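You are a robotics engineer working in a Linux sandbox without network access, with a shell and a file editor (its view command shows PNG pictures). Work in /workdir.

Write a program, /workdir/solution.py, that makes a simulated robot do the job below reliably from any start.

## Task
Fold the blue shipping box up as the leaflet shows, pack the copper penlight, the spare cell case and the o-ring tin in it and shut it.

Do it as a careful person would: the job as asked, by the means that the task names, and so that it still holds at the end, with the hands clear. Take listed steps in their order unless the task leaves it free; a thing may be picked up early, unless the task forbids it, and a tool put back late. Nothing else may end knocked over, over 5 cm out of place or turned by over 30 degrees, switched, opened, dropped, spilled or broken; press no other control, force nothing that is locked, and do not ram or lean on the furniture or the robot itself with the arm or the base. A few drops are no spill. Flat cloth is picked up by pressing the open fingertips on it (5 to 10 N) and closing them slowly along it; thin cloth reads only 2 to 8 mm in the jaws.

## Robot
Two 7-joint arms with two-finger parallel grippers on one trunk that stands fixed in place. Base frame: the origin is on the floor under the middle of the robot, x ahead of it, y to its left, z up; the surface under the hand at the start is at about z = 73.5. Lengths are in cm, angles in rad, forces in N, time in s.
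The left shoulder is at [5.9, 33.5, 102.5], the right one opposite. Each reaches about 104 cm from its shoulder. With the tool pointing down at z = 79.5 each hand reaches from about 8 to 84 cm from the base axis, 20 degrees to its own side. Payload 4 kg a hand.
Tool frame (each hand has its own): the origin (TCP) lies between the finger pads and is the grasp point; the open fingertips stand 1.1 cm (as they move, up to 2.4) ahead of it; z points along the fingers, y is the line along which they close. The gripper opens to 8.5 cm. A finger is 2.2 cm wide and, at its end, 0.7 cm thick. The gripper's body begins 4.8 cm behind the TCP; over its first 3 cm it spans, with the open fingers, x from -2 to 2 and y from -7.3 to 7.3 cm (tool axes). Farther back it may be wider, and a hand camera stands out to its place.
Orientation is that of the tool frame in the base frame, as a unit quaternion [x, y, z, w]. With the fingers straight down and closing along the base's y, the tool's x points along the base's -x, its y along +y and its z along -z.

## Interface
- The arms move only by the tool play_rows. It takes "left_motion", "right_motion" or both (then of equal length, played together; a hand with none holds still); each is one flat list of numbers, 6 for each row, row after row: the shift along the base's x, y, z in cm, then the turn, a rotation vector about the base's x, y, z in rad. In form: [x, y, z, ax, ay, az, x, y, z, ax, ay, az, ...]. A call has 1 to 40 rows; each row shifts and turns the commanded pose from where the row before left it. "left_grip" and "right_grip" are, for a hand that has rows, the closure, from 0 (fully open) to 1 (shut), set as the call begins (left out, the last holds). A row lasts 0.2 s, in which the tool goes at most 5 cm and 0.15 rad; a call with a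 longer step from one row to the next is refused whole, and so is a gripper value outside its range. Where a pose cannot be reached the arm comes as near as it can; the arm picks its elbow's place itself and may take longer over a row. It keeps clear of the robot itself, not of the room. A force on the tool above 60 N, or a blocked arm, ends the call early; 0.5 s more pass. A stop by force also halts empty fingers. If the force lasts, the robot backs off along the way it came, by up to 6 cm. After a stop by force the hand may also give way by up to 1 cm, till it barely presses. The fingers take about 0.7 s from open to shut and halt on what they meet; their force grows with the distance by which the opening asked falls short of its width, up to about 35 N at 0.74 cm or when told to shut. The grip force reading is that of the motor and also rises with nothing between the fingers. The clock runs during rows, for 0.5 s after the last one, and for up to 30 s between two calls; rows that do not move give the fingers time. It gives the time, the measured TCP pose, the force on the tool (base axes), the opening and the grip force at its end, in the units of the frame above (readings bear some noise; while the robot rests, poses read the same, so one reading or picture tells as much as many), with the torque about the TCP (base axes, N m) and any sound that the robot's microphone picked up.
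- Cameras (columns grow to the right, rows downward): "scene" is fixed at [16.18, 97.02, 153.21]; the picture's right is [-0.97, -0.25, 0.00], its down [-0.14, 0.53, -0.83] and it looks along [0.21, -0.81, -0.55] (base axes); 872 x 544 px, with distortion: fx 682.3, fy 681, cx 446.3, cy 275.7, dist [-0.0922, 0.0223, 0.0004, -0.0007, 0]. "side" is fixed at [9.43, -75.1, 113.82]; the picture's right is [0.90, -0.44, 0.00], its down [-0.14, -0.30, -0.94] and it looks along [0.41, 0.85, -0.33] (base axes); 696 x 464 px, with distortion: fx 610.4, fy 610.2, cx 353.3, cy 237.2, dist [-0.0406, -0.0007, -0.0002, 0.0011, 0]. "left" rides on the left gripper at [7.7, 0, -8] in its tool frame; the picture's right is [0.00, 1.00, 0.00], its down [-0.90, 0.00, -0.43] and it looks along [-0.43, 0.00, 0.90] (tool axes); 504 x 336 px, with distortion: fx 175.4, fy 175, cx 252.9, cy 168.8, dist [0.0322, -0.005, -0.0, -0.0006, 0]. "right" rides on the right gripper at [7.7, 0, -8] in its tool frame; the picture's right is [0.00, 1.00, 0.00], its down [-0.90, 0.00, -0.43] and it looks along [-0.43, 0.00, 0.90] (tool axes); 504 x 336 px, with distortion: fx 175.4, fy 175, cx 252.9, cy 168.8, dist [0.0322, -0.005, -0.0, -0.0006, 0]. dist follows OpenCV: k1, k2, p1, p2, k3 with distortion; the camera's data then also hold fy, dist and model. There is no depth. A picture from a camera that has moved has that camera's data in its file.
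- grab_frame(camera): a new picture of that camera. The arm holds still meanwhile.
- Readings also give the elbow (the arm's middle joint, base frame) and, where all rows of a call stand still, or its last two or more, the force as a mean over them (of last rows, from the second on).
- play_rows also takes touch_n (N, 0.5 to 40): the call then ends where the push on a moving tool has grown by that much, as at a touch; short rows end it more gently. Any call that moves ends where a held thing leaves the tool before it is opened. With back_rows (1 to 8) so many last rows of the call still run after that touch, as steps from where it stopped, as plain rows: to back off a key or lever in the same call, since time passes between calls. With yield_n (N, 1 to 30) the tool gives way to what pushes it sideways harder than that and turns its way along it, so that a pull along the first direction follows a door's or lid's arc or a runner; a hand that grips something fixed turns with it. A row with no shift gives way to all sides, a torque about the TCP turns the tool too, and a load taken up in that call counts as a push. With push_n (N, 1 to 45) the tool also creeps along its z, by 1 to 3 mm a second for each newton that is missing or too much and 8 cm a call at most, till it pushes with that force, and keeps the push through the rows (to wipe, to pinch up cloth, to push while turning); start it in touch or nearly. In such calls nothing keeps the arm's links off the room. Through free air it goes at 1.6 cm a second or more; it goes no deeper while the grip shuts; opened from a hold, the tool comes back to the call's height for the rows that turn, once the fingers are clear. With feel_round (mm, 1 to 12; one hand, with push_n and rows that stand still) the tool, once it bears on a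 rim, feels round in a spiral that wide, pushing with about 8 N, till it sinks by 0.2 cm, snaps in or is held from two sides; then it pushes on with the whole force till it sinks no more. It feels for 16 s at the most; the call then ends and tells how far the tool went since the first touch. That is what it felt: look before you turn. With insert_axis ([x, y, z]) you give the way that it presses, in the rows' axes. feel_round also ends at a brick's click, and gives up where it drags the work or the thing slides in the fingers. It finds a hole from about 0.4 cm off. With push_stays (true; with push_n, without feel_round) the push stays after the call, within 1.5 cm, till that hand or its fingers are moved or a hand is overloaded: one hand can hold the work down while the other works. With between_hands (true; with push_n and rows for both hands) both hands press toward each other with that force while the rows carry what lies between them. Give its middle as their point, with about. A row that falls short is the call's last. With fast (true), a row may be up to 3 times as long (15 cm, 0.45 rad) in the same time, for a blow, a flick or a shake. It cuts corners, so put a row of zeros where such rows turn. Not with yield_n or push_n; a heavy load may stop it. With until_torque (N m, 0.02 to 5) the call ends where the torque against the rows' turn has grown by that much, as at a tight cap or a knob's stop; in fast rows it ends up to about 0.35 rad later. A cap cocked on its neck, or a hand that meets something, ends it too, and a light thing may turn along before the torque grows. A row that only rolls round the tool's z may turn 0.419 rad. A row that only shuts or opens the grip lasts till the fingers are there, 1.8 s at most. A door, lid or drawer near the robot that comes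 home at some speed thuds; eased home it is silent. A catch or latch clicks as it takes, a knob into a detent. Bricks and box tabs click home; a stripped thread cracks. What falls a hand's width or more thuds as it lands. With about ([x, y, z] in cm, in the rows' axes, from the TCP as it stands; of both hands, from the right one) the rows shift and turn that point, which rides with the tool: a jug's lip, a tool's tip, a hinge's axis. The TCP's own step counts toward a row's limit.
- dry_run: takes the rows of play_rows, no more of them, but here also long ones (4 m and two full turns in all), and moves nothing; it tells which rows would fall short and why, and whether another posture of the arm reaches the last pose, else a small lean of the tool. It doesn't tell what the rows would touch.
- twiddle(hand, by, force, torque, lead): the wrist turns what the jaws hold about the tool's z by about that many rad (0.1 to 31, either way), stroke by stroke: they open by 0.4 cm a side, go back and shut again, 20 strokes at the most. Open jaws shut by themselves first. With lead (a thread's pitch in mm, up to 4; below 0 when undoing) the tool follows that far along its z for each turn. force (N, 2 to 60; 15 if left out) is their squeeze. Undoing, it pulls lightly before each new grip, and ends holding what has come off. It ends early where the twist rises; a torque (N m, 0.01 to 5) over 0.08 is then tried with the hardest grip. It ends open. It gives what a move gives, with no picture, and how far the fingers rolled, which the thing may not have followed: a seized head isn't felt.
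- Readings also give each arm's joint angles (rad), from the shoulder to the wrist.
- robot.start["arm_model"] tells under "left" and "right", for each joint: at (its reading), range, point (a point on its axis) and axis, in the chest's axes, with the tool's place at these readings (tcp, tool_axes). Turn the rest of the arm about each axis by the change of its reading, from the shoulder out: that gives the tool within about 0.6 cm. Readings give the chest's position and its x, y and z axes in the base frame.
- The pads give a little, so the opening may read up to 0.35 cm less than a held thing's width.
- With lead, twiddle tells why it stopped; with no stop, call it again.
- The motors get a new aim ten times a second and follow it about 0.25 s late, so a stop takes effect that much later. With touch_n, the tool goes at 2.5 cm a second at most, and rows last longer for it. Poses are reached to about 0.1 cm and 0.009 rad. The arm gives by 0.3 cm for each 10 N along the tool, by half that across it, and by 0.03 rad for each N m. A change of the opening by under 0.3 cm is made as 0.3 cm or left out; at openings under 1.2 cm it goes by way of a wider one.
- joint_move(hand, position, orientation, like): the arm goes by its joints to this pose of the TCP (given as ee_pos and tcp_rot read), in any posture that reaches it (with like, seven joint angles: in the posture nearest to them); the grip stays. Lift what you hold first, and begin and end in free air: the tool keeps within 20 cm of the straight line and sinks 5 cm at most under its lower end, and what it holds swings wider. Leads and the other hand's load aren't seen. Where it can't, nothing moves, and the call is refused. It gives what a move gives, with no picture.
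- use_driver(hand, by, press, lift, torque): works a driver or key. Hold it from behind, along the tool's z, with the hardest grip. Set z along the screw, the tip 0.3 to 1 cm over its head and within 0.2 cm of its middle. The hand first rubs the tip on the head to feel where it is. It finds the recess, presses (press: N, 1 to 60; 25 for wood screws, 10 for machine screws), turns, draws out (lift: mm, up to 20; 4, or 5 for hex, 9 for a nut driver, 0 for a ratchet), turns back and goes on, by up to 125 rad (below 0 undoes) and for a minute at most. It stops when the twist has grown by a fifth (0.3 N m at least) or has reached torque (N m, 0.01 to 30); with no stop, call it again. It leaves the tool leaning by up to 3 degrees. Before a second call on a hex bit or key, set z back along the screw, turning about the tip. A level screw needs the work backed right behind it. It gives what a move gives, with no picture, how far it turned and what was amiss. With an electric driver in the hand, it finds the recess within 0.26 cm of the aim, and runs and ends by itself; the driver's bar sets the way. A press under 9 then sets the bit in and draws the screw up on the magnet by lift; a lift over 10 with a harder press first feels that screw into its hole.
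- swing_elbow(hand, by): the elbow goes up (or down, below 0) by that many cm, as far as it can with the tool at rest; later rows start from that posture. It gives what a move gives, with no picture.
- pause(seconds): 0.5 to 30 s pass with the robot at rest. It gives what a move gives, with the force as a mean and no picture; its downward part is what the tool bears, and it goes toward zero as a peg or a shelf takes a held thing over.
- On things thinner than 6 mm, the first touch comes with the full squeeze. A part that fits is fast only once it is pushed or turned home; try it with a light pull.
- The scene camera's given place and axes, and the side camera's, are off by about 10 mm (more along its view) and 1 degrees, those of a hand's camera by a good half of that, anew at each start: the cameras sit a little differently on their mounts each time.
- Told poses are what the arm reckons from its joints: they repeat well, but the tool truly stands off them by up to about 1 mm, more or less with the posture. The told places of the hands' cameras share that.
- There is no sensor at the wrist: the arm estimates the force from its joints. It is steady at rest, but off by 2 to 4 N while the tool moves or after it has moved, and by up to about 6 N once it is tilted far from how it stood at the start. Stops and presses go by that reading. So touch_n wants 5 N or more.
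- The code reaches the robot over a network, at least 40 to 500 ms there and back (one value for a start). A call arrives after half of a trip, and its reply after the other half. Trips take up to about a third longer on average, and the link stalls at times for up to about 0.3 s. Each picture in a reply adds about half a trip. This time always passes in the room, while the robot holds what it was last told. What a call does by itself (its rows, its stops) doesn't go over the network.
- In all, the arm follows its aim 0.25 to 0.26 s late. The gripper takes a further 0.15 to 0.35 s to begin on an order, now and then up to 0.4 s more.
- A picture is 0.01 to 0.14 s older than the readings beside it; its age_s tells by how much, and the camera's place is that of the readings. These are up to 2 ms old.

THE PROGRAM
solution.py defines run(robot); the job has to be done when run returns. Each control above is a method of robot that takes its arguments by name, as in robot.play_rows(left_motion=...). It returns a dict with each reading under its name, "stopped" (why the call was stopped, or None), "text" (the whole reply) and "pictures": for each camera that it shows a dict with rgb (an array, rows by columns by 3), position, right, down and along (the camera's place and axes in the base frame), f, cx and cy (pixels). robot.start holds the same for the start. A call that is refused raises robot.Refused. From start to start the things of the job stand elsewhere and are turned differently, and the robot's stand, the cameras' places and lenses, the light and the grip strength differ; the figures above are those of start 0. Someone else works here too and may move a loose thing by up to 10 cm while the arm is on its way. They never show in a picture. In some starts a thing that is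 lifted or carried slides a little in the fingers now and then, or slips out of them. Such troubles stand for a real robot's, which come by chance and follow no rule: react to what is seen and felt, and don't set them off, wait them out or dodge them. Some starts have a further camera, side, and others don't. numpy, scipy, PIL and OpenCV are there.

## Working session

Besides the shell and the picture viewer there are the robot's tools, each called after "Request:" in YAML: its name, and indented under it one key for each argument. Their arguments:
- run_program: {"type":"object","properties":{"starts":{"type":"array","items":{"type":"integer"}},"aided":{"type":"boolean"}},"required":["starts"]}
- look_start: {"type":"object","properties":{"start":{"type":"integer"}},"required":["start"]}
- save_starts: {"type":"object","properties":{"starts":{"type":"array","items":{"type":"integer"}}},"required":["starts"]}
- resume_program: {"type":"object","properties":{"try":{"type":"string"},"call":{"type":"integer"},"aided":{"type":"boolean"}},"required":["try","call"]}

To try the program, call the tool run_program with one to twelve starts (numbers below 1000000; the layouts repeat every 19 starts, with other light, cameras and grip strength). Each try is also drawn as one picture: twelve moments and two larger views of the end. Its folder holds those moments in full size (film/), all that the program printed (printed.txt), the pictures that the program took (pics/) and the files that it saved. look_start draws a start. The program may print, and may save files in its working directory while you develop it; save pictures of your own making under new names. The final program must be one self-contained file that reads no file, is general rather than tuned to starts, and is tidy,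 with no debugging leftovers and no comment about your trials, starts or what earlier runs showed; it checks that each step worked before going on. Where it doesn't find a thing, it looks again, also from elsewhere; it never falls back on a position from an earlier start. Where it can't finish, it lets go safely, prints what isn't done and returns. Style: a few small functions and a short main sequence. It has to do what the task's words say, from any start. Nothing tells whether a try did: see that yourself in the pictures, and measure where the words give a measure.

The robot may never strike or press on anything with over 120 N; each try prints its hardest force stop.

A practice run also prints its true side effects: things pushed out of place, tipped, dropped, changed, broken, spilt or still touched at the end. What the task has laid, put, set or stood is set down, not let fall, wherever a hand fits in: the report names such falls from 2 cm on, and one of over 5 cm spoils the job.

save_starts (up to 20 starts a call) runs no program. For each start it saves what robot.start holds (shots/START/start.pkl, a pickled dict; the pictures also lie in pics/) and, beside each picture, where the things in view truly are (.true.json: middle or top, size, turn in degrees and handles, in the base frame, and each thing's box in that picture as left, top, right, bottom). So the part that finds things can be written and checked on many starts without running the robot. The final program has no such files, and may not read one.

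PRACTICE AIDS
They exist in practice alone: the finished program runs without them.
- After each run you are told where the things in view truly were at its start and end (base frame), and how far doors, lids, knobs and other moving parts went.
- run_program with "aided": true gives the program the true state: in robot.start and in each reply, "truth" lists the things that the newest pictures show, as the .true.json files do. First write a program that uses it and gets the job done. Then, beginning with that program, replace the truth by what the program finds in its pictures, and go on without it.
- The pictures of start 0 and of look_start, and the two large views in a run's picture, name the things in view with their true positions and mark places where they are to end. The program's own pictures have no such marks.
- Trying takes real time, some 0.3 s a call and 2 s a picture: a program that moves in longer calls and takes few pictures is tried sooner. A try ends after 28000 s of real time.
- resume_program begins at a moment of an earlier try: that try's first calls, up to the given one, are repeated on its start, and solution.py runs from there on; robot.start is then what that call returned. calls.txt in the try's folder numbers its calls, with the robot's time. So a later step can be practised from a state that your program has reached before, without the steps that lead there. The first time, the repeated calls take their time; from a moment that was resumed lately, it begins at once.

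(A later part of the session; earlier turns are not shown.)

```bash
cd /workdir && sed -n 860,1190p solution.py
```

```text
    """See from above that the card is still in place; then one hand goes to its start and the other holds the card."""
    holder = rig.other(arm)
    for each in rig.arms:
        each.set_fingers(0)
    rig.hover({arm: start, holder: press}, max(12, start[2] + 1))
    check_place(rig, arm)
    # One slanted view can mislead, so it never stops the work twice running.
    rig.wary = bool(in_the_way(rig)) and not rig.wary
    if rig.wary:
        raise Failed('something lies in the way')
    rig.move({arm: [start], holder: [at_height(press, press[2] + 1.2)]}, wait=1)
    for each in rig.arms:
        each.aim = each.measured()
    brace = P(*0.3 * unit(start[:2] - press[:2]), 0, 0)
    holder.move(press, sunk(rig, holder, press, depth) + brace, step=0.7)
    if holder.force()[2] < 10:
        raise Failed('the holding hand found nothing to press on')


class Hinge:
    """Poses of a shut hand whose fingers' narrow side faces a crease from outside."""

    def __init__(self, x, y, bearing):
        self.point, self.bearing = np.array([x, y]), bearing
        self.outward = np.array([cos(bearing), sin(bearing)])

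    def at(self, out, z, lean=0):
        return P(*self.point + out * self.outward, z, self.bearing, lean * self.outward, -FINGER * self.outward)

    def arc(self, angle, radius, lean=0):
        return self.at(radius * cos(angle), radius * sin(angle), lean)

    def against(self, angle, radius, lean=0):
        """Touching the outer face of the panel as it stands at an angle."""
        return self.at(radius * cos(angle) + CARD / 2 * sin(angle), 0.2 + radius * sin(angle) - CARD / 2 * cos(angle), lean)


def lift_edge(arm, hinge, length):
    """Press on a flat panel's edge, so that friction takes it up along its arc."""
    arm.move(hinge.at(length + 0.8, -0.15), hinge.at(length - 0.9, -0.15), step=0.5)
    arm.move(*[hinge.arc(angle, length - np.interp(angle, (0, 15, 40, 60), (0.95, 1.1, 1.1, 0.8)))
               for angle in (0, 2, 5, 9, 15, 22, 30, 40, 50, 60)])


def crease(rig, arm, press, hinge, length, over, seconds=3, lean=0):
    """Lift a panel and bend it well past its angle, since it springs back."""
    def pose(angle):
        return hinge.against(angle, length - 1.2, np.interp(angle, (60, 120), (0, lean)))

    begin(rig, arm, hinge.at(length + 0.9, 0.6), press)
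    lift_edge(arm, hinge, length)
    arm.move(*map(pose, np.linspace(75, over, 7)), wait=5 * seconds)
    arm.move(*map(pose, np.linspace(over - 20, 60, 5)), hinge.at(length - 1, length))


def fold_side(rig, s):
    arm = side_arm(rig, s)
    holder = rig.other(arm)
    camera = holder.middle() + np.clip(wrap(-90 * s - holder.middle()), -145, 145)
    crease(rig, arm, pressing(0, -3 * s, camera, (0, -20 * s)), Hinge(0, 9.15 * s, 90 * s), 4.85, 150, 12)


def fold_ear(rig, s, e):
    """Sweep the ear round with the fingertip low and level, which keeps its side wall upright."""
    def pose(angle):
        behind, radius = np.array([e * sin(angle), s * cos(angle)]), np.interp(angle, (-30, 0, 60), (5.6, 4.6, 4.2))
        return P(e * (5.83 + radius * cos(angle)), s * (9.4 - radius * sin(angle)), 1.1, 90 * s,
                 6 * behind, -np.clip(behind * [0.8, 2 * FINGER], -FINGER, FINGER))

    arm = rig.back if e > 0 else rig.front
    begin(rig, arm, pose(-30), pressing(-9 * e, 0, 90 + 90 * e, (-15 * e, 0)), 1.1)
    arm.move(*map(pose, np.linspace(0, 155, 8)), step=1.2, wait=8)
    arm.move(pose(130), pose(100), pose(60), step=1.5)


def crease_inner_wall(rig):
    crease(rig, rig.front, pressing(-7.7, 0, 0, (28, 0)), Hinge(-10.95, 0, 180), 5.35, 132, 5, lean=20)


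ROLL = ((-7.2, 3.9, 3, 42), (-6.9, 3.9, 4.4, 42), (-6.7, 2.4, 4.4, 42), (-6.5, 1.5, 3.9, 42),
        (-6.5, 1.4, 3.1, 38), (-6.5, 1.8, 2.3, 26), (-6.45, 2, 1.6, 12))


def raise_front_wall(rig):
    """Stand the front wall up in the half open fingers and roll the inner wall over the ears."""
    arm, hinge = rig.front, Hinge(-6.15, 0, 180)

    def fork(x, z, width, lean=-42):
        return P(x, -2.5, z, -90, (lean, -10), (-width / 2, 0))

    begin(rig, arm, hinge.at(9, 0.6), pressing(4.3, 1, 90, (15, 15)))
    arm.move(hinge.at(5.9, 0.2), step=1)
    lift_edge(arm, hinge, 5.0)
    arm.move(hinge.against(75, 3.6), hinge.against(85, 3.6), hinge.against(60, 3.8), hinge.at(6, 4), hinge.at(9, 10))
    arm.approach(fork(-14, 10, 1.5), fork(-14, 3, 1.5), fork(-12, 2, 1.5), width=1.5)
    arm.move(*[fork(-6.15 - 5 * cos(angle) - np.interp(angle, (36, 80), (1, 0)), 5 * sin(angle) - 0.95, 1.5)
               for angle in (36, 50, 60, 70, 78)], step=0.8)
    try:
        for x, z, width, lean in ROLL:
            arm.move(fork(x, z, width, -lean), width=width, step=0.3, wait=1)
            if arm.read('width') > 4.75:
                raise Failed('the inner wall is caught by its edge')
        lock_tabs(rig)
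    finally:
        let_go(arm, 8)
    seat_tabs(rig)


def lock_tabs(rig):
    """Pinch the tabs over their slots, press on the wall's top and ease the pinch, till they click."""
    def pinch(x):
        return P(x, -2.5, 1.5, -90, (0, -10))

    top = P(-5.6, 4, 5.2, 90, (0, 12), (0, FINGER))
    rig.front.move(pinch(-5.8), width=0.8, step=0.5, wait=4)
    rig.back.approach(rig.back.raised(9), at_height(top, 9), at_height(top, 6.5))
    for depth in (2, 2.3, 2.5, 2.7):
        if not rig.locked():
            rig.back.move(top, sunk(rig, rig.back, top, depth), step=0.3, wait=3)
            rig.front.move(width=1.25, wait=7)
            rig.back.approach(at_height(top, 6.5))
            rig.front.move(width=0.8, wait=7)
    rig.back.move(P(0, 7, 11, 90), P(18, 4, 12, 90))
    if not rig.locked():
        raise Failed('the tabs did not click')
    rig.angles.update({('side', NEAR): 91, ('side', FAR): 91})
    rig.front.move(pinch(-5.8 - SHIFT), step=1.2)
    rig.set_frame([*rig.to_base(np.array([-SHIFT, 0, 0]))[:2], rig.pose[2]])


def seat_tabs(rig):
    """Bear on the double wall for a while, so that its tabs sink right home."""
    arm, top = rig.front, P(-5.8, 0, 5.2, 180)
    arm.set_fingers(0)
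    rig.hover({arm: top}, 12)
    arm.approach(at_height(top, 6.4))
    arm.move(top, sunk(rig, arm, top, 1.7), step=0.7)
    arm.move(wait=35, push_n=44)
    arm.approach(arm.raised(12))


def steady(rig, start):
    """Hold the tray by the top of its front wall."""
    begin(rig, rig.back, start, Hinge(-5.6, 0, 180).at(0, 5.2, 25), 1)


def lid_point(folds, distance, outside=0):
    """The x and z at a distance beyond the last of the folds of back wall, lid and flap, and outside the card."""
    slopes = np.cumsum(folds)
    lengths = [*(4.8, 11.32)[:len(folds) - 1], distance]
    return (6.15 + lengths @ cos(slopes) + outside * sin(slopes[-1]),
            CARD / 2 + lengths @ sin(slopes) - outside * cos(slopes[-1]))


def on_lid(folds, distance, lean):
    """Touching the outer face of the lid or its flap."""
    return Hinge(0, 0, 0).at(*lid_point(folds, distance, CARD / 2), lean)


def lid_folds(rig):
    return np.array([rig.angles[name] for name in ('back', 'lid', 'flap')])


RISE = ((3, 3, 50), (12, 8, 48), (28, 10, 44), (46, 12, 42), (65, 14, 42), (85, 16, 42), (90, 30, 42), (90, 45, 42))


def raise_back_wall(rig):
    """Lift the flap's edge and swing the lid up by it till the back wall is upright."""
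    arm, flap = rig.back, Hinge(22.27, 0, 0)
    crease(rig, arm, pressing(14, 0, 180, (-20, 0)), flap, 4.05, 75, 0)
    steady(rig, flap.at(4.6, 1.1, 20))
    rise = [on_lid(folds, 2.6, np.interp(sum(folds), (120, 175), (20, 0))) for folds in RISE]
    arm.move(flap.at(2.7, 1.1, 20), *rise, step=1.2, wait=15)
    arm.move(*rise[:2:-1], on_lid((36, 8, 30), 2.6, 20), step=2)


def fold_wing(rig, s):
    """Hold the open lid by its flap and sweep a wing round, nearly flat against the lid."""
    def pose(angle):
        radius = 3.2 / cos(min(angle, 0))
        x, z = lid_point(folds[:2], 7.9, -radius * sin(angle))
        lean, edge = np.interp(angle, (40, 90), (0, -40)), np.interp(angle, (40, 170), (-0.7, 0.7))
        return P(x, s * (8.68 + radius * cos(angle)), z, 90 * s, (lean, 5 * s), (edge, -s * FINGER))

    arm, holder, folds = rig.front, rig.back, lid_folds(rig)
    x, z = lid_point(folds, 0.7)
    grip = P(x, 4.5 * s, z, -90 * s, (-6, -28 * s))
    arm.set_fingers(0)
    holder.set_fingers(5)
    rig.hover({holder: grip, arm: P(*arm.at[:3], 90 * s)}, 23)
    check_place(rig, holder)
    holder.approach(at_height(grip, z + 4.5))
    holder.move(grip)
    holder.move(width=CARD, grip=1, wait=4)
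    try:
        if holder.read('width') < CARD / 3:
            raise Failed('the flap was missed')
        arm.approach(pose(-35) + P(-10, 0, 9, 0), at_height(pose(-35), 18), pose(-35))
        arm.move(*map(pose, np.linspace(0, 168, 9)), step=0.8, wait=15)
        arm.move(*map(pose, (140, 110, 80, 60)), step=1.2)
    finally:
        holder.move(width=5, wait=4)


def fold_flap(rig):
    """Set a fingertip on the flap's edge and push it round towards the lid's own crease, so that the lid stays up."""
    def pose(folds):
        (x, z), slope = lid_point(folds, 2.95), min(sum(folds), 180)
        return P(x + FINGER * cos(slope) + 0.25, 0, z + FINGER * sin(slope), 0)

    rest = lid_folds(rig)
    path = [pose((rest[0] - 6, rest[1] + 8, angle)) for angle in np.linspace(rest[2] + 12, 132, 8)]
    steady(rig, pose(rest) + P(0, 0, 1.2, 0))
    rig.back.move(pose(rest) - P(0, 0, 0.4, 0), *path, step=0.5, wait=15)
    rig.back.move(*path[:1:-1], step=1)


# ---------------------------------------------------------------- packing and shutting

def way_round(rig, arm):
    """Waypoints that lead the hand, as it stands, past the open lid."""
    (x, y), camera = arm.at[:2], arm.at[3]
    for side in (np.sign(y), -np.sign(y)):
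        lane = side * max(16, 10.5 - 10 * side * sin(camera))
        path = [P(along, lane, CARRY_HEIGHT, camera) for along in (22, 12, 2) if along < x - 3]
        if x < 22 or all(arm.reaches(rig.to_base(pose[:3])) for pose in path):
            break
    return path


def in_tray(rig, thing, margin=0):
    """Whether a thing lies in the tray, clear of where the lid's wings and flap go."""
    points = thing_points(thing, rig.places[thing])
    x, y, _ = rig.to_work(np.c_[points, 0 * points[:, 0]]).T
    return rig.locked() and max(-4.6 - x.min(), x.max() - 6.8, np.abs(y).max() - 8.4) < margin


def packed(rig, thing):
    return in_tray(rig, thing) and np.hypot(*rig.above(rig.places[thing], 0, 0)[:2] - thing.slot) < 2.3


def pack(rig, thing):
    arm = pick_up(rig, thing)
    make_room(rig, arm, rig.pose)
    carry(rig, arm, thing, [*way_round(rig, arm), P(*thing.slot, CARRY_HEIGHT, -90)], boxed=True)


def shut(rig):
    """Swing the lid over, tuck its flap in behind the front wall and press it home."""
    def lid(wall, angle):
        return on_lid((wall, angle), 9.8, np.interp(wall + angle, (60, 110), (35, 20)))

    def flap(x, z):
        return Hinge(0, 0, 180).at(-x, z, 30)

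    steady(rig, Hinge(0, 0, 0).at(21, 11, 35))
    rest = lid_folds(rig)[:2]
    if rest[1] > 45:
        # The wings of a lid that has sprung open would catch on the ears, unless the back wall goes up first.
        rig.back.move(*[on_lid((wall, rest[1]), 0.6, 40) for wall in np.linspace(rest[0] - 20, 88, 5)], step=1.2)
        rest[0] = 86
    else:
        rig.back.move(lid(*rest - [15, 7]))
    stages = np.maximum(rest, [(45, 25), (60, 35), (80, 40), (86, 50), (86, 60), (86, 68)])
    rig.back.move(*[lid(*stage) for stage in stages], step=1.2)
    rig.front.move(flap(-5.8, 5.7), flap(-7.7, 5.9), flap(-7.6, 7.8), flap(-6, 7), flap(-4.35, 6.3), step=0.7)
    rig.back.move(lid(87, 73), step=0.6)
    rig.front.move(flap(-4.8, 6.1), step=0.6)
    rig.back.move(lid(88, 80), step=0.6)
    rig.front.move(flap(-9, 6.2), step=1)
    rig.back.move(lid(90, 85), lid(90, 90), lid(90, 94), step=0.5, wait=100)
    rig.back.move(rig.back.raised(6.5), step=0.12)


def is_shut(rig):
    return rig.angles['back'] > 80 and rig.angles['back'] + rig.angles['lid'] > 169


# ---------------------------------------------------------------- the job

def attempt(rig, what, step, good, expected):
    """Do a step and look at the outcome, up to four times."""
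    for _ in range(4):
        try:
            step()
        except Failed as trouble:
            print(f'{what}: {trouble}')
        inspect(rig, expected)
        if good():
            return
    raise Failed(f'could not {what}')


def fold(rig, what, step, expected, least=None):
    """Make a fold; it has worked when the first expected angle stays above the least, or else when tabs have clicked."""
    def work():
        arrange(rig)
        step(rig)

    attempt(rig, what, work, lambda: rig.angles[next(iter(expected))] > least if least else rig.locked(), expected)


def fold_up(rig):
    for s in (FAR, NEAR):
        fold(rig, 'fold a side up', partial(fold_side, s=s), {('side', s): 85}, 76)
    for e in (-1, 1):
        for s in (NEAR, FAR):
            fold(rig, 'fold an ear in', partial(fold_ear, s=s, e=e), {('ear', s, e): 90}, 65)
    fold(rig, 'crease the inner wall', crease_inner_wall, {'inner': 72}, 50)
    fold(rig, 'lock the front wall', raise_front_wall, {'front': 90})
    fold(rig, 'raise the back wall', raise_back_wall, {'back': 44, 'lid': 20, 'flap': 36}, 30)
    for s in (NEAR, FAR):
        fold(rig, 'fold a lid wing', partial(fold_wing, s=s), {('wing', s): 92, 'back': 42}, 86)
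    fold(rig, 'fold the lid flap', fold_flap, {'flap': 70, 'back': 38}, 56)


def run(robot):
    rig = Rig(robot)
    try:
        survey(rig)
        fold_up(rig)
        for thing in THINGS * 2:
            if not packed(rig, thing):
                attempt(rig, f'pack the {thing.name}', partial(pack, rig, thing), partial(packed, rig, thing), {})
        attempt(rig, 'shut the lid', partial(shut, rig), partial(is_shut, rig), {'back': 88, 'lid': 92})
    except (Failed, robot.Refused) as trouble:
        print(f'The box is not packed and shut: {trouble}')
        with suppress(Failed, robot.Refused):
            rig.move({arm: [arm.raised(20)] for arm in rig.arms})
```

Request:
run_program:
  starts: [233,236,237,239,240,241,242,243,245,246]

```text
start 233: the program ran to its end; ended at 867 s after 335 calls; force stops 0; side effects: none; picture: runs/087_start233/film.png
truly, at the start (base frame, cm): blue shipping box middle [42.8, -4.8, 73.6], turned -75.0 degrees; copper penlight middle [61.4, 18.0, 74.5], turned -121.0 degrees; blue shipping box inside top [43.0, -4.8, 73.8], turned -75.0 degrees; spare cell case middle [61.1, -19.6, 74.4], turned -129.0 degrees; o-ring tin middle [51.7, -23.5, 74.4], turned 76.0 degrees; lamp thumb nut middle [46.5, -50.0, 82.3], turned -90.0 degrees; burnt board middle [55.5, -36.5, 74.9], turned -90.0 degrees; front frame middle [46.5, -55.0, 81.1], turned -90.0 degrees; cover pane middle [46.5, -55.0, 80.4], turned -90.0 degrees; ribbed parts rest middle [45.0, -36.5, 74.1], turned -90.0 degrees; blue shipping box left back ear middle [48.1, 8.5, 73.6], turned to 0.0 degrees (shut 90.0, open 0.0); reflector block middle [46.5, -55.0, 79.2], turned -90.0 degrees; blue shipping box left side middle [39.9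, 6.4, 73.6], turned to 0.0 degrees (shut 90.0, open 0.0); spacer plate middle [46.5, -55.0, 78.0], turned -90.0 degrees; new board middle [46.5, -55.0, 77.5], turned -90.0 degrees; blue shipping box left lid wing middle [56.5, 9.6, 73.6], turned to 0.0 degrees (shut 90.0, open 0.0)
truly, at the end (base frame, cm): blue shipping box middle [43.5, -11.8, 73.6], turned -1.0 degrees; copper penlight middle [41.9, -8.0, 74.8], turned -95.0 degrees; blue shipping box inside top [43.5, -11.6, 73.8], turned -1.0 degrees; spare cell case middle [40.0, -12.9, 74.7], turned -91.0 degrees; o-ring tin middle [48.3, -12.2, 74.7], turned 27.0 degrees; blue shipping box wall top middle [43.4, -17.7, 78.5], turned to 88.6 degrees (shut 90.0, open 0.0); blue shipping box lid middle [43.5, -11.1, 78.2], turned to 95.3 degrees (shut 90.0, open 0.0); blue shipping box inner wall middle [43.4, -17.3, 76.1], turned to 90.5 degrees (shut 90.0, open 0.0); blue shipping box front wall middle [43.4, -18.0, 76.1], turned to 89.4 degrees (shut 90.0, open 0.0); blue shipping box lid flap middle [43.4, -16.8, 75.9], turned to 84.4 degrees (shut 90.0, open 0.0); blue shipping box right front ear middle [49.6, -17.7, 76.0], turned to 89.6 degrees (shut 90.0, open 0.0); blue shipping box left front ear middle [37.2, -17.5, 76.0], turned to 89.6 degrees (shut 90.0, open 0.0); blue shipping box right lid wing middle [52.1, -11.4, 76.4], turned to 91.6 degrees (shut 90.0, open 0.0); blue shipping box left lid wing middle [34.9, -11.2, 76.4], turned to 93.1 degrees (shut 90.0, open 0.0); blue shipping box right side middle [52.6, -12.0, 76.1], turned to 90.2 degrees (shut 90.0, open 0.0); blue shipping box left side middle [34.3, -11.7, 76.1], turned to 90.1 degrees (shut 90.0, open 0.0)
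truly, parts that move: blue shipping box left back ear turns from 90 (shut) to 0 (open) degrees: 0 at the start, -19.6 to 157.8 on the way, 90 at the end; blue shipping box left side turns from 90 (shut) to 0 (open) degrees: 0 at the start, 0 to 143.1 on the way, 90.1 at the end; blue shipping box left lid wing turns from 90 (shut) to 0 (open) degrees: 0 at the start, 0 to 164.5 on the way, 93.1 at the end; blue shipping box left front ear turns from 90 (shut) to 0 (open) degrees: -0 at the start, -19.7 to 159.4 on the way, 89.6 at the end; blue shipping box right front ear turns from 90 (shut) to 0 (open) degrees: -0 at the start, -23.6 to 158.3 on the way, 89.6 at the end; blue shipping box right side turns from 90 (shut) to 0 (open) degrees: 0 at the start, 0 to 144.6 on the way, 90.2 at the end; blue shipping box front wall turns from 90 (shut) to 0 (open) degrees: -0 at the start, -0 to 91.4 on the way, 89.4 at the end; blue shipping box wall top turns from 90 (shut) to 0 (open) degrees: -0 at the start, -0 to 91.2 on the way, 88.6 at the end

start 236: the program ran to its end; ended at 861 s after 352 calls; force stops 0; side effects: none; picture: runs/087_start236/film.png
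truly, at the start (base frame, cm): blue shipping box middle [36.0, 1.2, 73.6], turned -93.0 degrees; copper penlight middle [51.9, 26.6, 74.5], turned -28.0 degrees; blue shipping box inside top [36.2, 1.1, 73.8], turned -93.0 degrees; spare cell case middle [53.7, -16.6, 74.4], turned 51.0 degrees; o-ring tin middle [25.7, -17.3, 74.4], turned -113.0 degrees; lamp thumb nut middle [41.5, -45.0, 82.3], turned -90.0 degrees; burnt board middle [50.5, -31.5, 74.9], turned -90.0 degrees; ribbed parts rest middle [40.0, -31.5, 74.1], turned -90.0 degrees; front frame middle [41.5, -50.0, 81.1], turned -90.0 degrees; blue shipping box right back ear middle [44.0, -10.8, 73.6], turned to 0.0 degrees (shut 90.0, open 0.0); blue shipping box left back ear middle [45.1, 12.3, 73.6], turned to 0.0 degrees (shut 90.0, open 0.0); blue shipping box right lid wing middle [52.4, -10.1, 73.6], turned to 0.0 degrees (shut 90.0, open 0.0); cover pane middle [41.5, -50.0, 80.4], turned -90.0 degrees; yellow fuse middle [45.5, 39.5, 75.6], turned -90.0 degrees; blue shipping box left lid wing middle [53.4, 10.8, 73.6], turned to 0.0 degrees (shut 90.0, open 0.0); reflector block middle [41.5, -50.0, 79.2], turned -90.0 degrees
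truly, at the end (base frame, cm): blue shipping box middle [39.3, 14.6, 73.6], turned -179.0 degrees; copper penlight middle [37.4, 10.6, 74.8], turned 99.0 degrees; blue shipping box inside top [39.3, 14.4, 73.8], turned -179.0 degrees; spare cell case middle [35.9, 15.6, 74.7], turned 91.0 degrees; o-ring tin middle [44.3, 14.9, 74.7], turned -143.0 degrees; blue shipping box wall top middle [39.2, 20.4, 78.5], turned to 87.5 degrees (shut 90.0, open 0.0); blue shipping box lid middle [39.3, 13.9, 78.2], turned to 95.1 degrees (shut 90.0, open 0.0); blue shipping box inner wall middle [39.2, 20.1, 76.1], turned to 91.6 degrees (shut 90.0, open 0.0); blue shipping box front wall middle [39.2, 20.8, 76.1], turned to 89.4 degrees (shut 90.0, open 0.0); blue shipping box lid flap middle [39.2, 19.6, 76.0], turned to 84.5 degrees (shut 90.0, open 0.0); blue shipping box right front ear middle [33.0, 20.4, 76.0], turned to 89.6 degrees (shut 90.0, open 0.0); blue shipping box left front ear middle [45.5, 20.5, 76.0], turned to 89.6 degrees (shut 90.0, open 0.0); blue shipping box right lid wing middle [30.7, 14.0, 76.4], turned to 91.9 degrees (shut 90.0, open 0.0); blue shipping box left lid wing middle [47.9, 14.2, 76.4], turned to 92.6 degrees (shut 90.0, open 0.0); blue shipping box right side middle [30.2, 14.5, 76.1], turned to 90.2 degrees (shut 90.0, open 0.0); blue shipping box left side middle [48.4, 14.7, 76.1], turned to 90.3 degrees (shut 90.0, open 0.0)
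truly, parts that move: blue shipping box right back ear turns from 90 (shut) to 0 (open) degrees: 0 at the start, -20.4 to 158.3 on the way, 89.6 at the end; blue shipping box left back ear turns from 90 (shut) to 0 (open) degrees: 0 at the start, -23.1 to 158.5 on the way, 86.3 at the end; blue shipping box right lid wing turns from 90 (shut) to 0 (open) degrees: 0 at the start, 0 to 162.8 on the way, 91.9 at the end; blue shipping box left lid wing turns from 90 (shut) to 0 (open) degrees: 0 at the start, 0 to 164.2 on the way, 92.6 at the end; blue shipping box left side turns from 90 (shut) to 0 (open) degrees: 0 at the start, 0 to 144.4 on the way, 90.3 at the end; blue shipping box left front ear turns from 90 (shut) to 0 (open) degrees: -0 at the start, -23.2 to 159.7 on the way, 89.6 at the end; blue shipping box back wall turns from 90 (shut) to 0 (open) degrees: -0 at the start, -0.5 to 90.6 on the way, 87.5 at the end; blue shipping box front wall turns from 90 (shut) to 0 (open) degrees: -0 at the start, -0 to 91.5 on the way, 89.4 at the end

start 237: the program ran to its end; ended at 993 s after 384 calls; force stops 0; side effects: none; picture: runs/087_start237/film.png
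truly, at the start (base frame, cm): blue shipping box middle [48.8, 2.3, 73.6], turned -72.0 degrees; copper penlight middle [53.4, 26.4, 74.5], turned -86.0 degrees; blue shipping box inside top [49.0, 2.3, 73.8], turned -72.0 degrees; spare cell case middle [64.1, -13.0, 74.4], turned 112.0 degrees; o-ring tin middle [50.8, -17.8, 74.4], turned 175.0 degrees; pack cell middle [47.6, 40.8, 77.1], turned -90.0 degrees; pack cell middle [43.4, 40.8, 77.1], turned -90.0 degrees; blue shipping box left back ear middle [53.4, 15.9, 73.6], turned to 0.0 degrees (shut 90.0, open 0.0); blue shipping box right front ear middle [44.0, -11.4, 73.6], turned to -0.0 degrees (shut 90.0, open 0.0); blue shipping box left side middle [45.3, 13.3, 73.6], turned to 0.0 degrees (shut 90.0, open 0.0); pack cell middle [47.6, 45.0, 77.1], turned -90.0 degrees; pack cell middle [43.4, 45.0, 77.1], turned -90.0 degrees; yellow fuse middle [60.5, 39.5, 75.6], turned -90.0 degrees; blue shipping box left lid wing middle [61.7, 17.4, 73.6], turned to 0.0 degrees (shut 90.0, open 0.0); blue shipping box right side middle [52.3, -8.7, 73.6], turned to 0.0 degrees (shut 90.0, open 0.0); blue shipping box left front ear middle [36.9, 10.6, 73.6], turned to -0.0 degrees (shut 90.0, open 0.0)
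truly, at the end (base frame, cm): blue shipping box middle [48.0, -7.2, 73.6], turned -1.0 degrees; copper penlight middle [46.3, -3.4, 74.8], turned -98.0 degrees; blue shipping box inside top [48.0, -7.0, 73.8], turned -1.0 degrees; spare cell case middle [44.6, -8.5, 74.7], turned 89.0 degrees; o-ring tin middle [52.9, -7.7, 74.7], turned 144.0 degrees; blue shipping box wall top middle [47.9, -13.1, 78.5], turned to 88.5 degrees (shut 90.0, open 0.0); blue shipping box lid middle [48.0, -6.5, 78.1], turned to 95.5 degrees (shut 90.0, open 0.0); blue shipping box inner wall middle [47.9, -12.7, 76.1], turned to 90.6 degrees (shut 90.0, open 0.0); blue shipping box front wall middle [47.9, -13.4, 76.1], turned to 89.4 degrees (shut 90.0, open 0.0); blue shipping box lid flap middle [47.9, -12.2, 75.9], turned to 84.2 degrees (shut 90.0, open 0.0); blue shipping box left front ear middle [41.7, -13.0, 76.0], turned to 89.6 degrees (shut 90.0, open 0.0); blue shipping box right front ear middle [54.1, -13.1, 76.1], turned to 89.6 degrees (shut 90.0, open 0.0); blue shipping box left lid wing middle [39.4, -6.6, 76.4], turned to 93.8 degrees (shut 90.0, open 0.0); blue shipping box right lid wing middle [56.6, -6.8, 76.4], turned to 92.9 degrees (shut 90.0, open 0.0); blue shipping box left side middle [38.8, -7.1, 76.1], turned to 90.1 degrees (shut 90.0, open 0.0); blue shipping box right side middle [57.1, -7.3, 76.1], turned to 89.9 degrees (shut 90.0, open 0.0)
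truly, parts that move: blue shipping box left back ear turns from 90 (shut) to 0 (open) degrees: 0 at the start, -22.3 to 159.3 on the way, 90 at the end; blue shipping box right front ear turns from 90 (shut) to 0 (open) degrees: -0 at the start, -16.4 to 157.8 on the way, 89.6 at the end; blue shipping box left side turns from 90 (shut) to 0 (open) degrees: 0 at the start, 0 to 144.1 on the way, 90.1 at the end; blue shipping box left lid wing turns from 90 (shut) to 0 (open) degrees: 0 at the start, 0 to 166 on the way, 93.8 at the end; blue shipping box right side turns from 90 (shut) to 0 (open) degrees: 0 at the start, 0 to 141.9 on the way, 89.9 at the end; blue shipping box left front ear turns from 90 (shut) to 0 (open) degrees: -0 at the start, -22.3 to 158.1 on the way, 89.6 at the end; blue shipping box front wall turns from 90 (shut) to 0 (open) degrees: -0 at the start, -0 to 91.7 on the way, 89.4 at the end; blue shipping box wall top turns from 90 (shut) to 0 (open) degrees: -0 at the start, -0 to 91.1 on the way, 88.5 at the end

start 239: the program ran to its end; ended at 872 s after 334 calls; force stops 0; side effects: none; picture: runs/087_start239/film.png
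truly, at the start (base frame, cm): blue shipping box middle [46.7, -9.4, 73.6], turned 75.0 degrees; copper penlight middle [42.5, 16.3, 74.5], turned 45.0 degrees; blue shipping box inside top [46.5, -9.4, 73.8], turned 75.0 degrees; spare cell case middle [29.9, -27.8, 74.4], turned 31.0 degrees; o-ring tin middle [44.6, -31.6, 74.4], turned -63.0 degrees; lamp thumb nut middle [46.5, -55.0, 82.3], turned -90.0 degrees; front frame middle [46.5, -60.0, 81.1], turned -90.0 degrees; cover pane middle [46.5, -60.0, 80.4], turned -90.0 degrees; reflector block middle [46.5, -60.0, 79.2], turned -90.0 degrees; blue shipping box right side middle [49.8, 1.7, 73.6], turned to 0.0 degrees (shut 90.0, open 0.0); blue shipping box right front ear middle [58.2, -0.6, 73.6], turned to -0.0 degrees (shut 90.0, open 0.0); spacer plate middle [46.5, -60.0, 78.0], turned -90.0 degrees; blue shipping box right back ear middle [41.5, 4.0, 73.6], turned to 0.0 degrees (shut 90.0, open 0.0); new board middle [46.5, -60.0, 77.5], turned -90.0 degrees; burnt board middle [55.5, -41.5, 74.9], turned -90.0 degrees; yellow fuse middle [50.5, 29.5, 75.6], turned -90.0 degrees
truly, at the end (base frame, cm): blue shipping box middle [43.6, -17.0, 73.6], turned 0.0 degrees; copper penlight middle [41.5, -13.2, 74.8], turned 88.0 degrees; blue shipping box inside top [43.6, -16.8, 73.8], turned 0.0 degrees; spare cell case middle [40.1, -18.2, 74.7], turned 90.0 degrees; o-ring tin middle [48.5, -17.3, 74.7], turned -126.0 degrees; blue shipping box wall top middle [43.6, -22.9, 78.5], turned to 88.1 degrees (shut 90.0, open 0.0); blue shipping box lid middle [43.5, -16.3, 78.2], turned to 95.3 degrees (shut 90.0, open 0.0); blue shipping box inner wall middle [43.6, -22.5, 76.1], turned to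 91.1 degrees (shut 90.0, open 0.0); blue shipping box front wall middle [43.6, -23.2, 76.1], turned to 89.4 degrees (shut 90.0, open 0.0); blue shipping box lid flap middle [43.6, -22.0, 75.9], turned to 84.4 degrees (shut 90.0, open 0.0); blue shipping box left front ear middle [37.4, -22.9, 76.0], turned to 89.6 degrees (shut 90.0, open 0.0); blue shipping box right front ear middle [49.8, -22.8, 76.0], turned to 89.6 degrees (shut 90.0, open 0.0); blue shipping box left lid wing middle [35.0, -16.5, 76.4], turned to 95.4 degrees (shut 90.0, open 0.0); blue shipping box right lid wing middle [52.2, -16.4, 76.4], turned to 92.9 degrees (shut 90.0, open 0.0); blue shipping box left side middle [34.4, -17.1, 76.1], turned to 90.4 degrees (shut 90.0, open 0.0); blue shipping box right side middle [52.7, -16.9, 76.1], turned to 90.3 degrees (shut 90.0, open 0.0)
truly, parts that move: blue shipping box right side turns from 90 (shut) to 0 (open) degrees: 0 at the start, 0 to 142.6 on the way, 90.3 at the end; blue shipping box right front ear turns from 90 (shut) to 0 (open) degrees: -0 at the start, -18.2 to 158.9 on the way, 89.6 at the end; blue shipping box right back ear turns from 90 (shut) to 0 (open) degrees: 0 at the start, -18.2 to 158.9 on the way, 86.9 at the end; blue shipping box right lid wing turns from 90 (shut) to 0 (open) degrees: 0 at the start, 0 to 164.3 on the way, 92.9 at the end; blue shipping box left side turns from 90 (shut) to 0 (open) degrees: 0 at the start, 0 to 143.3 on the way, 90.4 at the end; blue shipping box left back ear turns from 90 (shut) to 0 (open) degrees: 0 at the start, -20 to 159 on the way, 90 at the end; blue shipping box left front ear turns from 90 (shut) to 0 (open) degrees: -0 at the start, -20 to 157 on the way, 89.6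 at the end; blue shipping box back wall turns from 90 (shut) to 0 (open) degrees: -0 at the start, -0.5 to 90.6 on the way, 87.6 at the end

start 240: the program ran to its end; ended at 980 s after 369 calls; force stops 0; side effects: none; picture: runs/087_start240/film.png
truly, at the start (base frame, cm): blue shipping box middle [39.1, -7.1, 73.6], turned -76.0 degrees; copper penlight middle [54.5, 17.1, 74.5], turned 33.0 degrees; blue shipping box inside top [39.2, -7.0, 73.8], turned -76.0 degrees; spare cell case middle [48.7, -28.2, 74.4], turned 86.0 degrees; o-ring tin middle [36.9, -32.1, 74.4], turned 95.0 degrees; blue shipping box left back ear middle [44.6, 6.2, 73.6], turned to 0.0 degrees (shut 90.0, open 0.0); blue shipping box left lid wing middle [53.0, 7.1, 73.6], turned to 0.0 degrees (shut 90.0, open 0.0); blue shipping box left side middle [36.3, 4.2, 73.6], turned to 0.0 degrees (shut 90.0, open 0.0); blue shipping box back wall middle [47.4, -5.1, 73.6], turned to -0.0 degrees (shut 90.0, open 0.0); lamp thumb nut middle [46.5, -55.0, 82.3], turned -90.0 degrees; blue shipping box lid middle [55.2, -3.1, 73.6], turned to -0.0 degrees (shut 90.0, open 0.0); ribbed parts rest middle [45.0, -41.5, 74.1], turned -90.0 degrees; burnt board middle [55.5, -41.5, 74.9], turned -90.0 degrees; yellow fuse middle [50.5, 29.5, 75.6], turned -90.0 degrees; blue shipping box left front ear middle [27.8, 2.1, 73.6], turned to -0.0 degrees (shut 90.0, open 0.0); blue shipping box right side middle [41.8, -18.3, 73.6], turned to 0.0 degrees (shut 90.0, open 0.0)
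truly, at the end (base frame, cm): blue shipping box middle [43.9, -17.2, 73.6], turned 1.0 degrees; copper penlight middle [42.0, -13.7, 74.8], turned 89.0 degrees; blue shipping box inside top [43.9, -17.1, 73.8], turned 1.0 degrees; spare cell case middle [40.6, -18.6, 74.7], turned 92.0 degrees; o-ring tin middle [49.0, -17.5, 74.7], turned -20.0 degrees; blue shipping box wall top middle [44.1, -23.1, 78.5], turned to 87.6 degrees (shut 90.0, open 0.0); blue shipping box lid middle [43.9, -16.5, 78.3], turned to 94.0 degrees (shut 90.0, open 0.0); blue shipping box lid flap middle [44.0, -22.3, 76.2], turned to 85.7 degrees (shut 90.0, open 0.0); blue shipping box inner wall middle [44.0, -22.7, 76.1], turned to 91.6 degrees (shut 90.0, open 0.0); blue shipping box front wall middle [44.1, -23.4, 76.1], turned to 89.4 degrees (shut 90.0, open 0.0); blue shipping box left front ear middle [37.8, -23.2, 76.1], turned to 89.6 degrees (shut 90.0, open 0.0); blue shipping box right front ear middle [50.3, -22.9, 76.1], turned to 89.6 degrees (shut 90.0, open 0.0); blue shipping box left lid wing middle [35.3, -17.0, 76.5], turned to 92.8 degrees (shut 90.0, open 0.0); blue shipping box right lid wing middle [52.5, -16.6, 76.5], turned to 94.1 degrees (shut 90.0, open 0.0); blue shipping box left side middle [34.8, -17.5, 76.1], turned to 89.6 degrees (shut 90.0, open 0.0); blue shipping box right side middle [53.1, -17.0, 76.1], turned to 89.6 degrees (shut 90.0, open 0.0)
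truly, parts that move: blue shipping box left back ear turns from 90 (shut) to 0 (open) degrees: 0 at the start, -18.1 to 158.8 on the way, 90 at the end; blue shipping box left lid wing turns from 90 (shut) to 0 (open) degrees: 0 at the start, 0 to 163.9 on the way, 92.8 at the end; blue shipping box left side turns from 90 (shut) to 0 (open) degrees: 0 at the start, 0 to 142.6 on the way, 89.6 at the end; blue shipping box back wall turns from 90 (shut) to 0 (open) degrees: -0 at the start, -0.5 to 90.6 on the way, 87.5 at the end; blue shipping box lid turns from 90 (shut) to 0 (open) degrees: -0 at the start, -0.1 to 94 on the way, 94 at the end; blue shipping box left front ear turns from 90 (shut) to 0 (open) degrees: -0 at the start, -18.2 to 157.1 on the way, 89.6 at the end; blue shipping box right side turns from 90 (shut) to 0 (open) degrees: 0 at the start, 0 to 142.5 on the way, 89.6 at the end; blue shipping box right front ear turns from 90 (shut) to 0 (open) degrees: -0 at the start, -17.9 to 160.3 on the way, 89.6 at the end
fold a side up: the spare cell case slipped out

start 241: the program ran to its end; ended at 829 s after 332 calls; force stops 0; side effects: none; picture: runs/087_start241/film.png
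truly, at the start (base frame, cm): blue shipping box middle [45.5, -3.1, 73.6], turned -75.0 degrees; copper penlight middle [55.4, 25.0, 74.5], turned -53.0 degrees; blue shipping box inside top [45.7, -3.0, 73.8], turned -75.0 degrees; spare cell case middle [65.4, -18.7, 74.4], turned 68.0 degrees; o-ring tin middle [55.7, -20.3, 74.4], turned 172.0 degrees; lamp thumb nut middle [51.5, -45.0, 82.3], turned -90.0 degrees; ribbed parts rest middle [50.0, -31.5, 74.1], turned -90.0 degrees; burnt board middle [60.5, -31.5, 74.9], turned -90.0 degrees; front frame middle [51.5, -50.0, 81.1], turned -90.0 degrees; cover pane middle [51.5, -50.0, 80.4], turned -90.0 degrees; reflector block middle [51.5, -50.0, 79.2], turned -90.0 degrees; blue shipping box right side middle [48.5, -14.3, 73.6], turned to 0.0 degrees (shut 90.0, open 0.0); spacer plate middle [51.5, -50.0, 78.0], turned -90.0 degrees; new board middle [51.5, -50.0, 77.5], turned -90.0 degrees; blue shipping box right front ear middle [40.0, -16.5, 73.6], turned to -0.0 degrees (shut 90.0, open 0.0); blue shipping box right back ear middle [56.7, -12.1, 73.6], turned to 0.0 degrees (shut 90.0, open 0.0)
truly, at the end (base frame, cm): blue shipping box middle [45.1, -7.1, 73.6], turned -1.0 degrees; copper penlight middle [43.4, -3.3, 74.8], turned -99.0 degrees; blue shipping box inside top [45.1, -6.9, 73.8], turned -1.0 degrees; spare cell case middle [41.6, -8.3, 74.7], turned 90.0 degrees; o-ring tin middle [50.0, -7.4, 74.7], turned 94.0 degrees; blue shipping box wall top middle [45.0, -13.0, 78.5], turned to 88.4 degrees (shut 90.0, open 0.0); blue shipping box lid middle [45.1, -6.4, 78.3], turned to 94.0 degrees (shut 90.0, open 0.0); blue shipping box lid flap middle [45.0, -12.1, 76.2], turned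 to 85.7 degrees (shut 90.0, open 0.0); blue shipping box inner wall middle [45.0, -12.6, 76.1], turned to 90.8 degrees (shut 90.0, open 0.0); blue shipping box front wall middle [45.0, -13.3, 76.1], turned to 89.4 degrees (shut 90.0, open 0.0); blue shipping box left front ear middle [38.8, -12.9, 76.1], turned to 89.6 degrees (shut 90.0, open 0.0); blue shipping box right front ear middle [51.3, -13.0, 76.1], turned to 89.6 degrees (shut 90.0, open 0.0); blue shipping box left lid wing middle [36.5, -6.5, 76.5], turned to 95.3 degrees (shut 90.0, open 0.0); blue shipping box right lid wing middle [53.7, -6.7, 76.5], turned to 93.8 degrees (shut 90.0, open 0.0); blue shipping box left side middle [35.9, -7.0, 76.1], turned to 89.6 degrees (shut 90.0, open 0.0); blue shipping box right side middle [54.2, -7.2, 76.1], turned to 89.6 degrees (shut 90.0, open 0.0)
truly, parts that move: blue shipping box right side turns from 90 (shut) to 0 (open) degrees: 0 at the start, 0 to 143.4 on the way, 89.6 at the end; blue shipping box right front ear turns from 90 (shut) to 0 (open) degrees: -0 at the start, -20.5 to 157.4 on the way, 89.6 at the end; blue shipping box right back ear turns from 90 (shut) to 0 (open) degrees: 0 at the start, -20.5 to 157 on the way, 87 at the end; blue shipping box left side turns from 90 (shut) to 0 (open) degrees: 0 at the start, 0 to 142 on the way, 89.6 at the end; blue shipping box left front ear turns from 90 (shut) to 0 (open) degrees: -0 at the start, -16.7 to 159.5 on the way, 89.6 at the end; blue shipping box left back ear turns from 90 (shut) to 0 (open) degrees: 0 at the start, -16.6 to 158.1 on the way, 90 at the end; blue shipping box front wall turns from 90 (shut) to 0 (open) degrees: -0 at the start, -0.1 to 92.2 on the way, 89.4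 at the end; blue shipping box wall top turns from 90 (shut) to 0 (open) degrees: -0 at the start, -0 to 91.3 on the way, 88.4 at the end

start 242: the program ran to its end; ended at 963 s after 369 calls; force stops 0; side effects: none; picture: runs/087_start242/film.png
truly, at the start (base frame, cm): blue shipping box middle [39.2, -6.4, 73.6], turned -98.0 degrees; copper penlight middle [50.5, 16.9, 74.5], turned -148.0 degrees; blue shipping box inside top [39.4, -6.4, 73.8], turned -98.0 degrees; spare cell case middle [54.3, -27.3, 74.4], turned 165.0 degrees; o-ring tin middle [44.1, -28.3, 74.4], turned -64.0 degrees; lamp thumb nut middle [46.5, -55.0, 82.3], turned -90.0 degrees; burnt board middle [55.5, -41.5, 74.9], turned -90.0 degrees; ribbed parts rest middle [45.0, -41.5, 74.1], turned -90.0 degrees; front frame middle [46.5, -60.0, 81.1], turned -90.0 degrees; cover pane middle [46.5, -60.0, 80.4], turned -90.0 degrees; reflector block middle [46.5, -60.0, 79.2], turned -90.0 degrees; spacer plate middle [46.5, -60.0, 78.0], turned -90.0 degrees; new board middle [46.5, -60.0, 77.5], turned -90.0 degrees; blue shipping box left side middle [40.9, 5.1, 73.6], turned to 0.0 degrees (shut 90.0, open 0.0); blue shipping box left back ear middle [49.3, 3.8, 73.6], turned to 0.0 degrees (shut 90.0, open 0.0); blue shipping box left front ear middle [32.2, 6.3, 73.6], turned to -0.0 degrees (shut 90.0, open 0.0)
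truly, at the end (base frame, cm): blue shipping box middle [43.4, 5.1, 73.6], turned -177.0 degrees; copper penlight middle [42.1, 1.3, 74.8], turned -83.0 degrees; blue shipping box inside top [43.5, 5.0, 73.8], turned -177.0 degrees; spare cell case middle [40.1, 6.2, 74.7], turned 92.0 degrees; o-ring tin middle [48.4, 5.7, 74.7], turned -159.0 degrees; blue shipping box wall top middle [43.2, 11.0, 78.5], turned to 87.8 degrees (shut 90.0, open 0.0); blue shipping box lid middle [43.5, 4.4, 78.2], turned to 95.2 degrees (shut 90.0, open 0.0); blue shipping box inner wall middle [43.2, 10.6, 76.1], turned to 91.3 degrees (shut 90.0, open 0.0); blue shipping box front wall middle [43.2, 11.3, 76.1], turned to 89.4 degrees (shut 90.0, open 0.0); blue shipping box lid flap middle [43.2, 10.1, 75.9], turned to 84.5 degrees (shut 90.0, open 0.0); blue shipping box left front ear middle [49.4, 11.2, 76.0], turned to 89.6 degrees (shut 90.0, open 0.0); blue shipping box right front ear middle [37.0, 10.7, 76.0], turned to 89.6 degrees (shut 90.0, open 0.0); blue shipping box left lid wing middle [52.1, 5.0, 76.4], turned to 92.4 degrees (shut 90.0, open 0.0); blue shipping box right lid wing middle [34.9, 4.2, 76.4], turned to 94.7 degrees (shut 90.0, open 0.0); blue shipping box left side middle [52.6, 5.5, 76.1], turned to 90.2 degrees (shut 90.0, open 0.0); blue shipping box right side middle [34.3, 4.7, 76.1], turned to 90.2 degrees (shut 90.0, open 0.0)
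truly, parts that move: blue shipping box left side turns from 90 (shut) to 0 (open) degrees: 0 at the start, 0 to 142.7 on the way, 90.2 at the end; blue shipping box left back ear turns from 90 (shut) to 0 (open) degrees: 0 at the start, -18.5 to 158.2 on the way, 86.4 at the end; blue shipping box left front ear turns from 90 (shut) to 0 (open) degrees: -0 at the start, -18.5 to 159.3 on the way, 89.6 at the end; blue shipping box right side turns from 90 (shut) to 0 (open) degrees: 0 at the start, 0 to 142.1 on the way, 90.2 at the end; blue shipping box right back ear turns from 90 (shut) to 0 (open) degrees: 0 at the start, -17 to 157.9 on the way, 90 at the end; blue shipping box right front ear turns from 90 (shut) to 0 (open) degrees: -0 at the start, -17 to 157.9 on the way, 89.6 at the end; blue shipping box right lid wing turns from 90 (shut) to 0 (open) degrees: 0 at the start, 0 to 166.9 on the way, 94.7 at the end; blue shipping box back wall turns from 90 (shut) to 0 (open) degrees: -0 at the start, -0.8 to 90.5 on the way, 87.6 at the end

start 243: the program ran to its end; ended at 864 s after 321 calls; force stops 0; side effects: none; picture: runs/087_start243/film.png
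truly, at the start (base frame, cm): blue shipping box middle [48.5, 2.0, 73.6], turned 18.0 degrees; copper penlight middle [65.0, 16.0, 74.5], turned -124.0 degrees; blue shipping box inside top [48.5, 2.2, 73.8], turned 18.0 degrees; spare cell case middle [66.4, -12.3, 74.4], turned -20.0 degrees; o-ring tin middle [67.8, 3.1, 74.4], turned 121.0 degrees; blue shipping box inner wall middle [52.9, -11.3, 73.6], turned to -0.0 degrees (shut 90.0, open 0.0); blue shipping box wall top middle [52.1, -8.7, 73.6], turned to -0.0 degrees (shut 90.0, open 0.0); blue shipping box lid middle [43.3, 17.8, 73.6], turned to -0.0 degrees (shut 90.0, open 0.0); blue shipping box front wall middle [51.2, -6.1, 73.6], turned to -0.0 degrees (shut 90.0, open 0.0); blue shipping box back wall middle [45.9, 10.2, 73.6], turned to -0.0 degrees (shut 90.0, open 0.0); blue shipping box left front ear middle [40.3, -9.9, 73.6], turned to -0.0 degrees (shut 90.0, open 0.0); blue shipping box lid flap middle [41.0, 25.0, 73.6], turned to 0.0 degrees (shut 90.0, open 0.0); blue shipping box left lid wing middle [33.3, 14.8, 73.6], turned to 0.0 degrees (shut 90.0, open 0.0); blue shipping box right lid wing middle [53.2, 21.3, 73.6], turned to 0.0 degrees (shut 90.0, open 0.0); blue shipping box left back ear middle [34.9, 6.5, 73.6], turned to 0.0 degrees (shut 90.0, open 0.0); blue shipping box right back ear middle [56.8, 13.7, 73.6], turned to 0.0 degrees (shut 90.0, open 0.0)
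truly, at the end (base frame, cm): blue shipping box middle [45.5, -12.3, 73.6], turned -1.0 degrees; copper penlight middle [43.7, -8.4, 74.8], turned -95.0 degrees; blue shipping box inside top [45.5, -12.1, 73.8], turned -1.0 degrees; spare cell case middle [42.1, -13.5, 74.7], turned -91.0 degrees; o-ring tin middle [50.2, -12.9, 74.7], turned -89.0 degrees; blue shipping box wall top middle [45.4, -18.1, 78.5], turned to 88.2 degrees (shut 90.0, open 0.0); blue shipping box lid middle [45.5, -11.6, 78.2], turned to 94.9 degrees (shut 90.0, open 0.0); blue shipping box inner wall middle [45.4, -17.8, 76.1], turned to 91.0 degrees (shut 90.0, open 0.0); blue shipping box front wall middle [45.4, -18.5, 76.1], turned to 89.4 degrees (shut 90.0, open 0.0); blue shipping box lid flap middle [45.4, -17.3, 76.0], turned to 84.8 degrees (shut 90.0, open 0.0); blue shipping box left front ear middle [39.1, -18.0, 76.1], turned to 89.6 degrees (shut 90.0, open 0.0); blue shipping box right front ear middle [51.6, -18.2, 76.1], turned to 89.6 degrees (shut 90.0, open 0.0); blue shipping box left lid wing middle [36.9, -11.6, 76.4], turned to 93.4 degrees (shut 90.0, open 0.0); blue shipping box right lid wing middle [54.1, -11.9, 76.4], turned to 93.6 degrees (shut 90.0, open 0.0); blue shipping box left side middle [36.3, -12.1, 76.1], turned to 89.8 degrees (shut 90.0, open 0.0); blue shipping box right side middle [54.6, -12.5, 76.1], turned to 89.7 degrees (shut 90.0, open 0.0)
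truly, parts that move: blue shipping box inner wall turns from 90 (shut) to 0 (open) degrees: -0 at the start, -0.1 to 136.8 on the way, 91 at the end; blue shipping box wall top turns from 90 (shut) to 0 (open) degrees: -0 at the start, -0 to 91 on the way, 88.2 at the end; blue shipping box lid turns from 90 (shut) to 0 (open) degrees: -0 at the start, -0.2 to 94.9 on the way, 94.9 at the end; blue shipping box front wall turns from 90 (shut) to 0 (open) degrees: -0 at the start, -0.1 to 92.5 on the way, 89.4 at the end; blue shipping box back wall turns from 90 (shut) to 0 (open) degrees: -0 at the start, -0.8 to 90.5 on the way, 87.5 at the end; blue shipping box left front ear turns from 90 (shut) to 0 (open) degrees: -0 at the start, -16.5 to 158.2 on the way, 89.6 at the end; blue shipping box lid flap turns from 90 (shut) to 0 (open) degrees: 0 at the start, 0 to 124 on the way, 84.8 at the end; blue shipping box left lid wing turns from 90 (shut) to 0 (open) degrees: 0 at the start, 0 to 164.8 on the way, 93.4 at the end

start 245: the program ran to its end; ended at 1058 s after 384 calls; force stops 1, the hardest at 62 N; side effects: none; picture: runs/087_start245/film.png
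truly, at the start (base frame, cm): blue shipping box middle [39.6, -3.8, 73.6], turned -68.0 degrees; copper penlight middle [54.3, 19.6, 74.5], turned 146.0 degrees; blue shipping box inside top [39.7, -3.8, 73.8], turned -68.0 degrees; spare cell case middle [55.6, -20.8, 74.4], turned -2.0 degrees; o-ring tin middle [44.6, -24.3, 74.4], turned 58.0 degrees; burnt board middle [55.5, -36.5, 74.9], turned -90.0 degrees; blue shipping box right side middle [43.9, -14.6, 73.6], turned to 0.0 degrees (shut 90.0, open 0.0); ribbed parts rest middle [45.0, -36.5, 74.1], turned -90.0 degrees; blue shipping box right back ear middle [51.8, -11.4, 73.6], turned to 0.0 degrees (shut 90.0, open 0.0); lamp thumb nut middle [46.5, -50.0, 82.3], turned -90.0 degrees; blue shipping box right front ear middle [35.7, -17.8, 73.6], turned to -0.0 degrees (shut 90.0, open 0.0); blue shipping box left back ear middle [43.2, 10.0, 73.6], turned to 0.0 degrees (shut 90.0, open 0.0); blue shipping box left lid wing middle [51.4, 12.1, 73.6], turned to 0.0 degrees (shut 90.0, open 0.0); blue shipping box left side middle [35.3, 6.9, 73.6], turned to 0.0 degrees (shut 90.0, open 0.0); blue shipping box right lid wing middle [59.1, -7.3, 73.6], turned to 0.0 degrees (shut 90.0, open 0.0); front frame middle [46.5, -55.0, 81.1], turned -90.0 degrees
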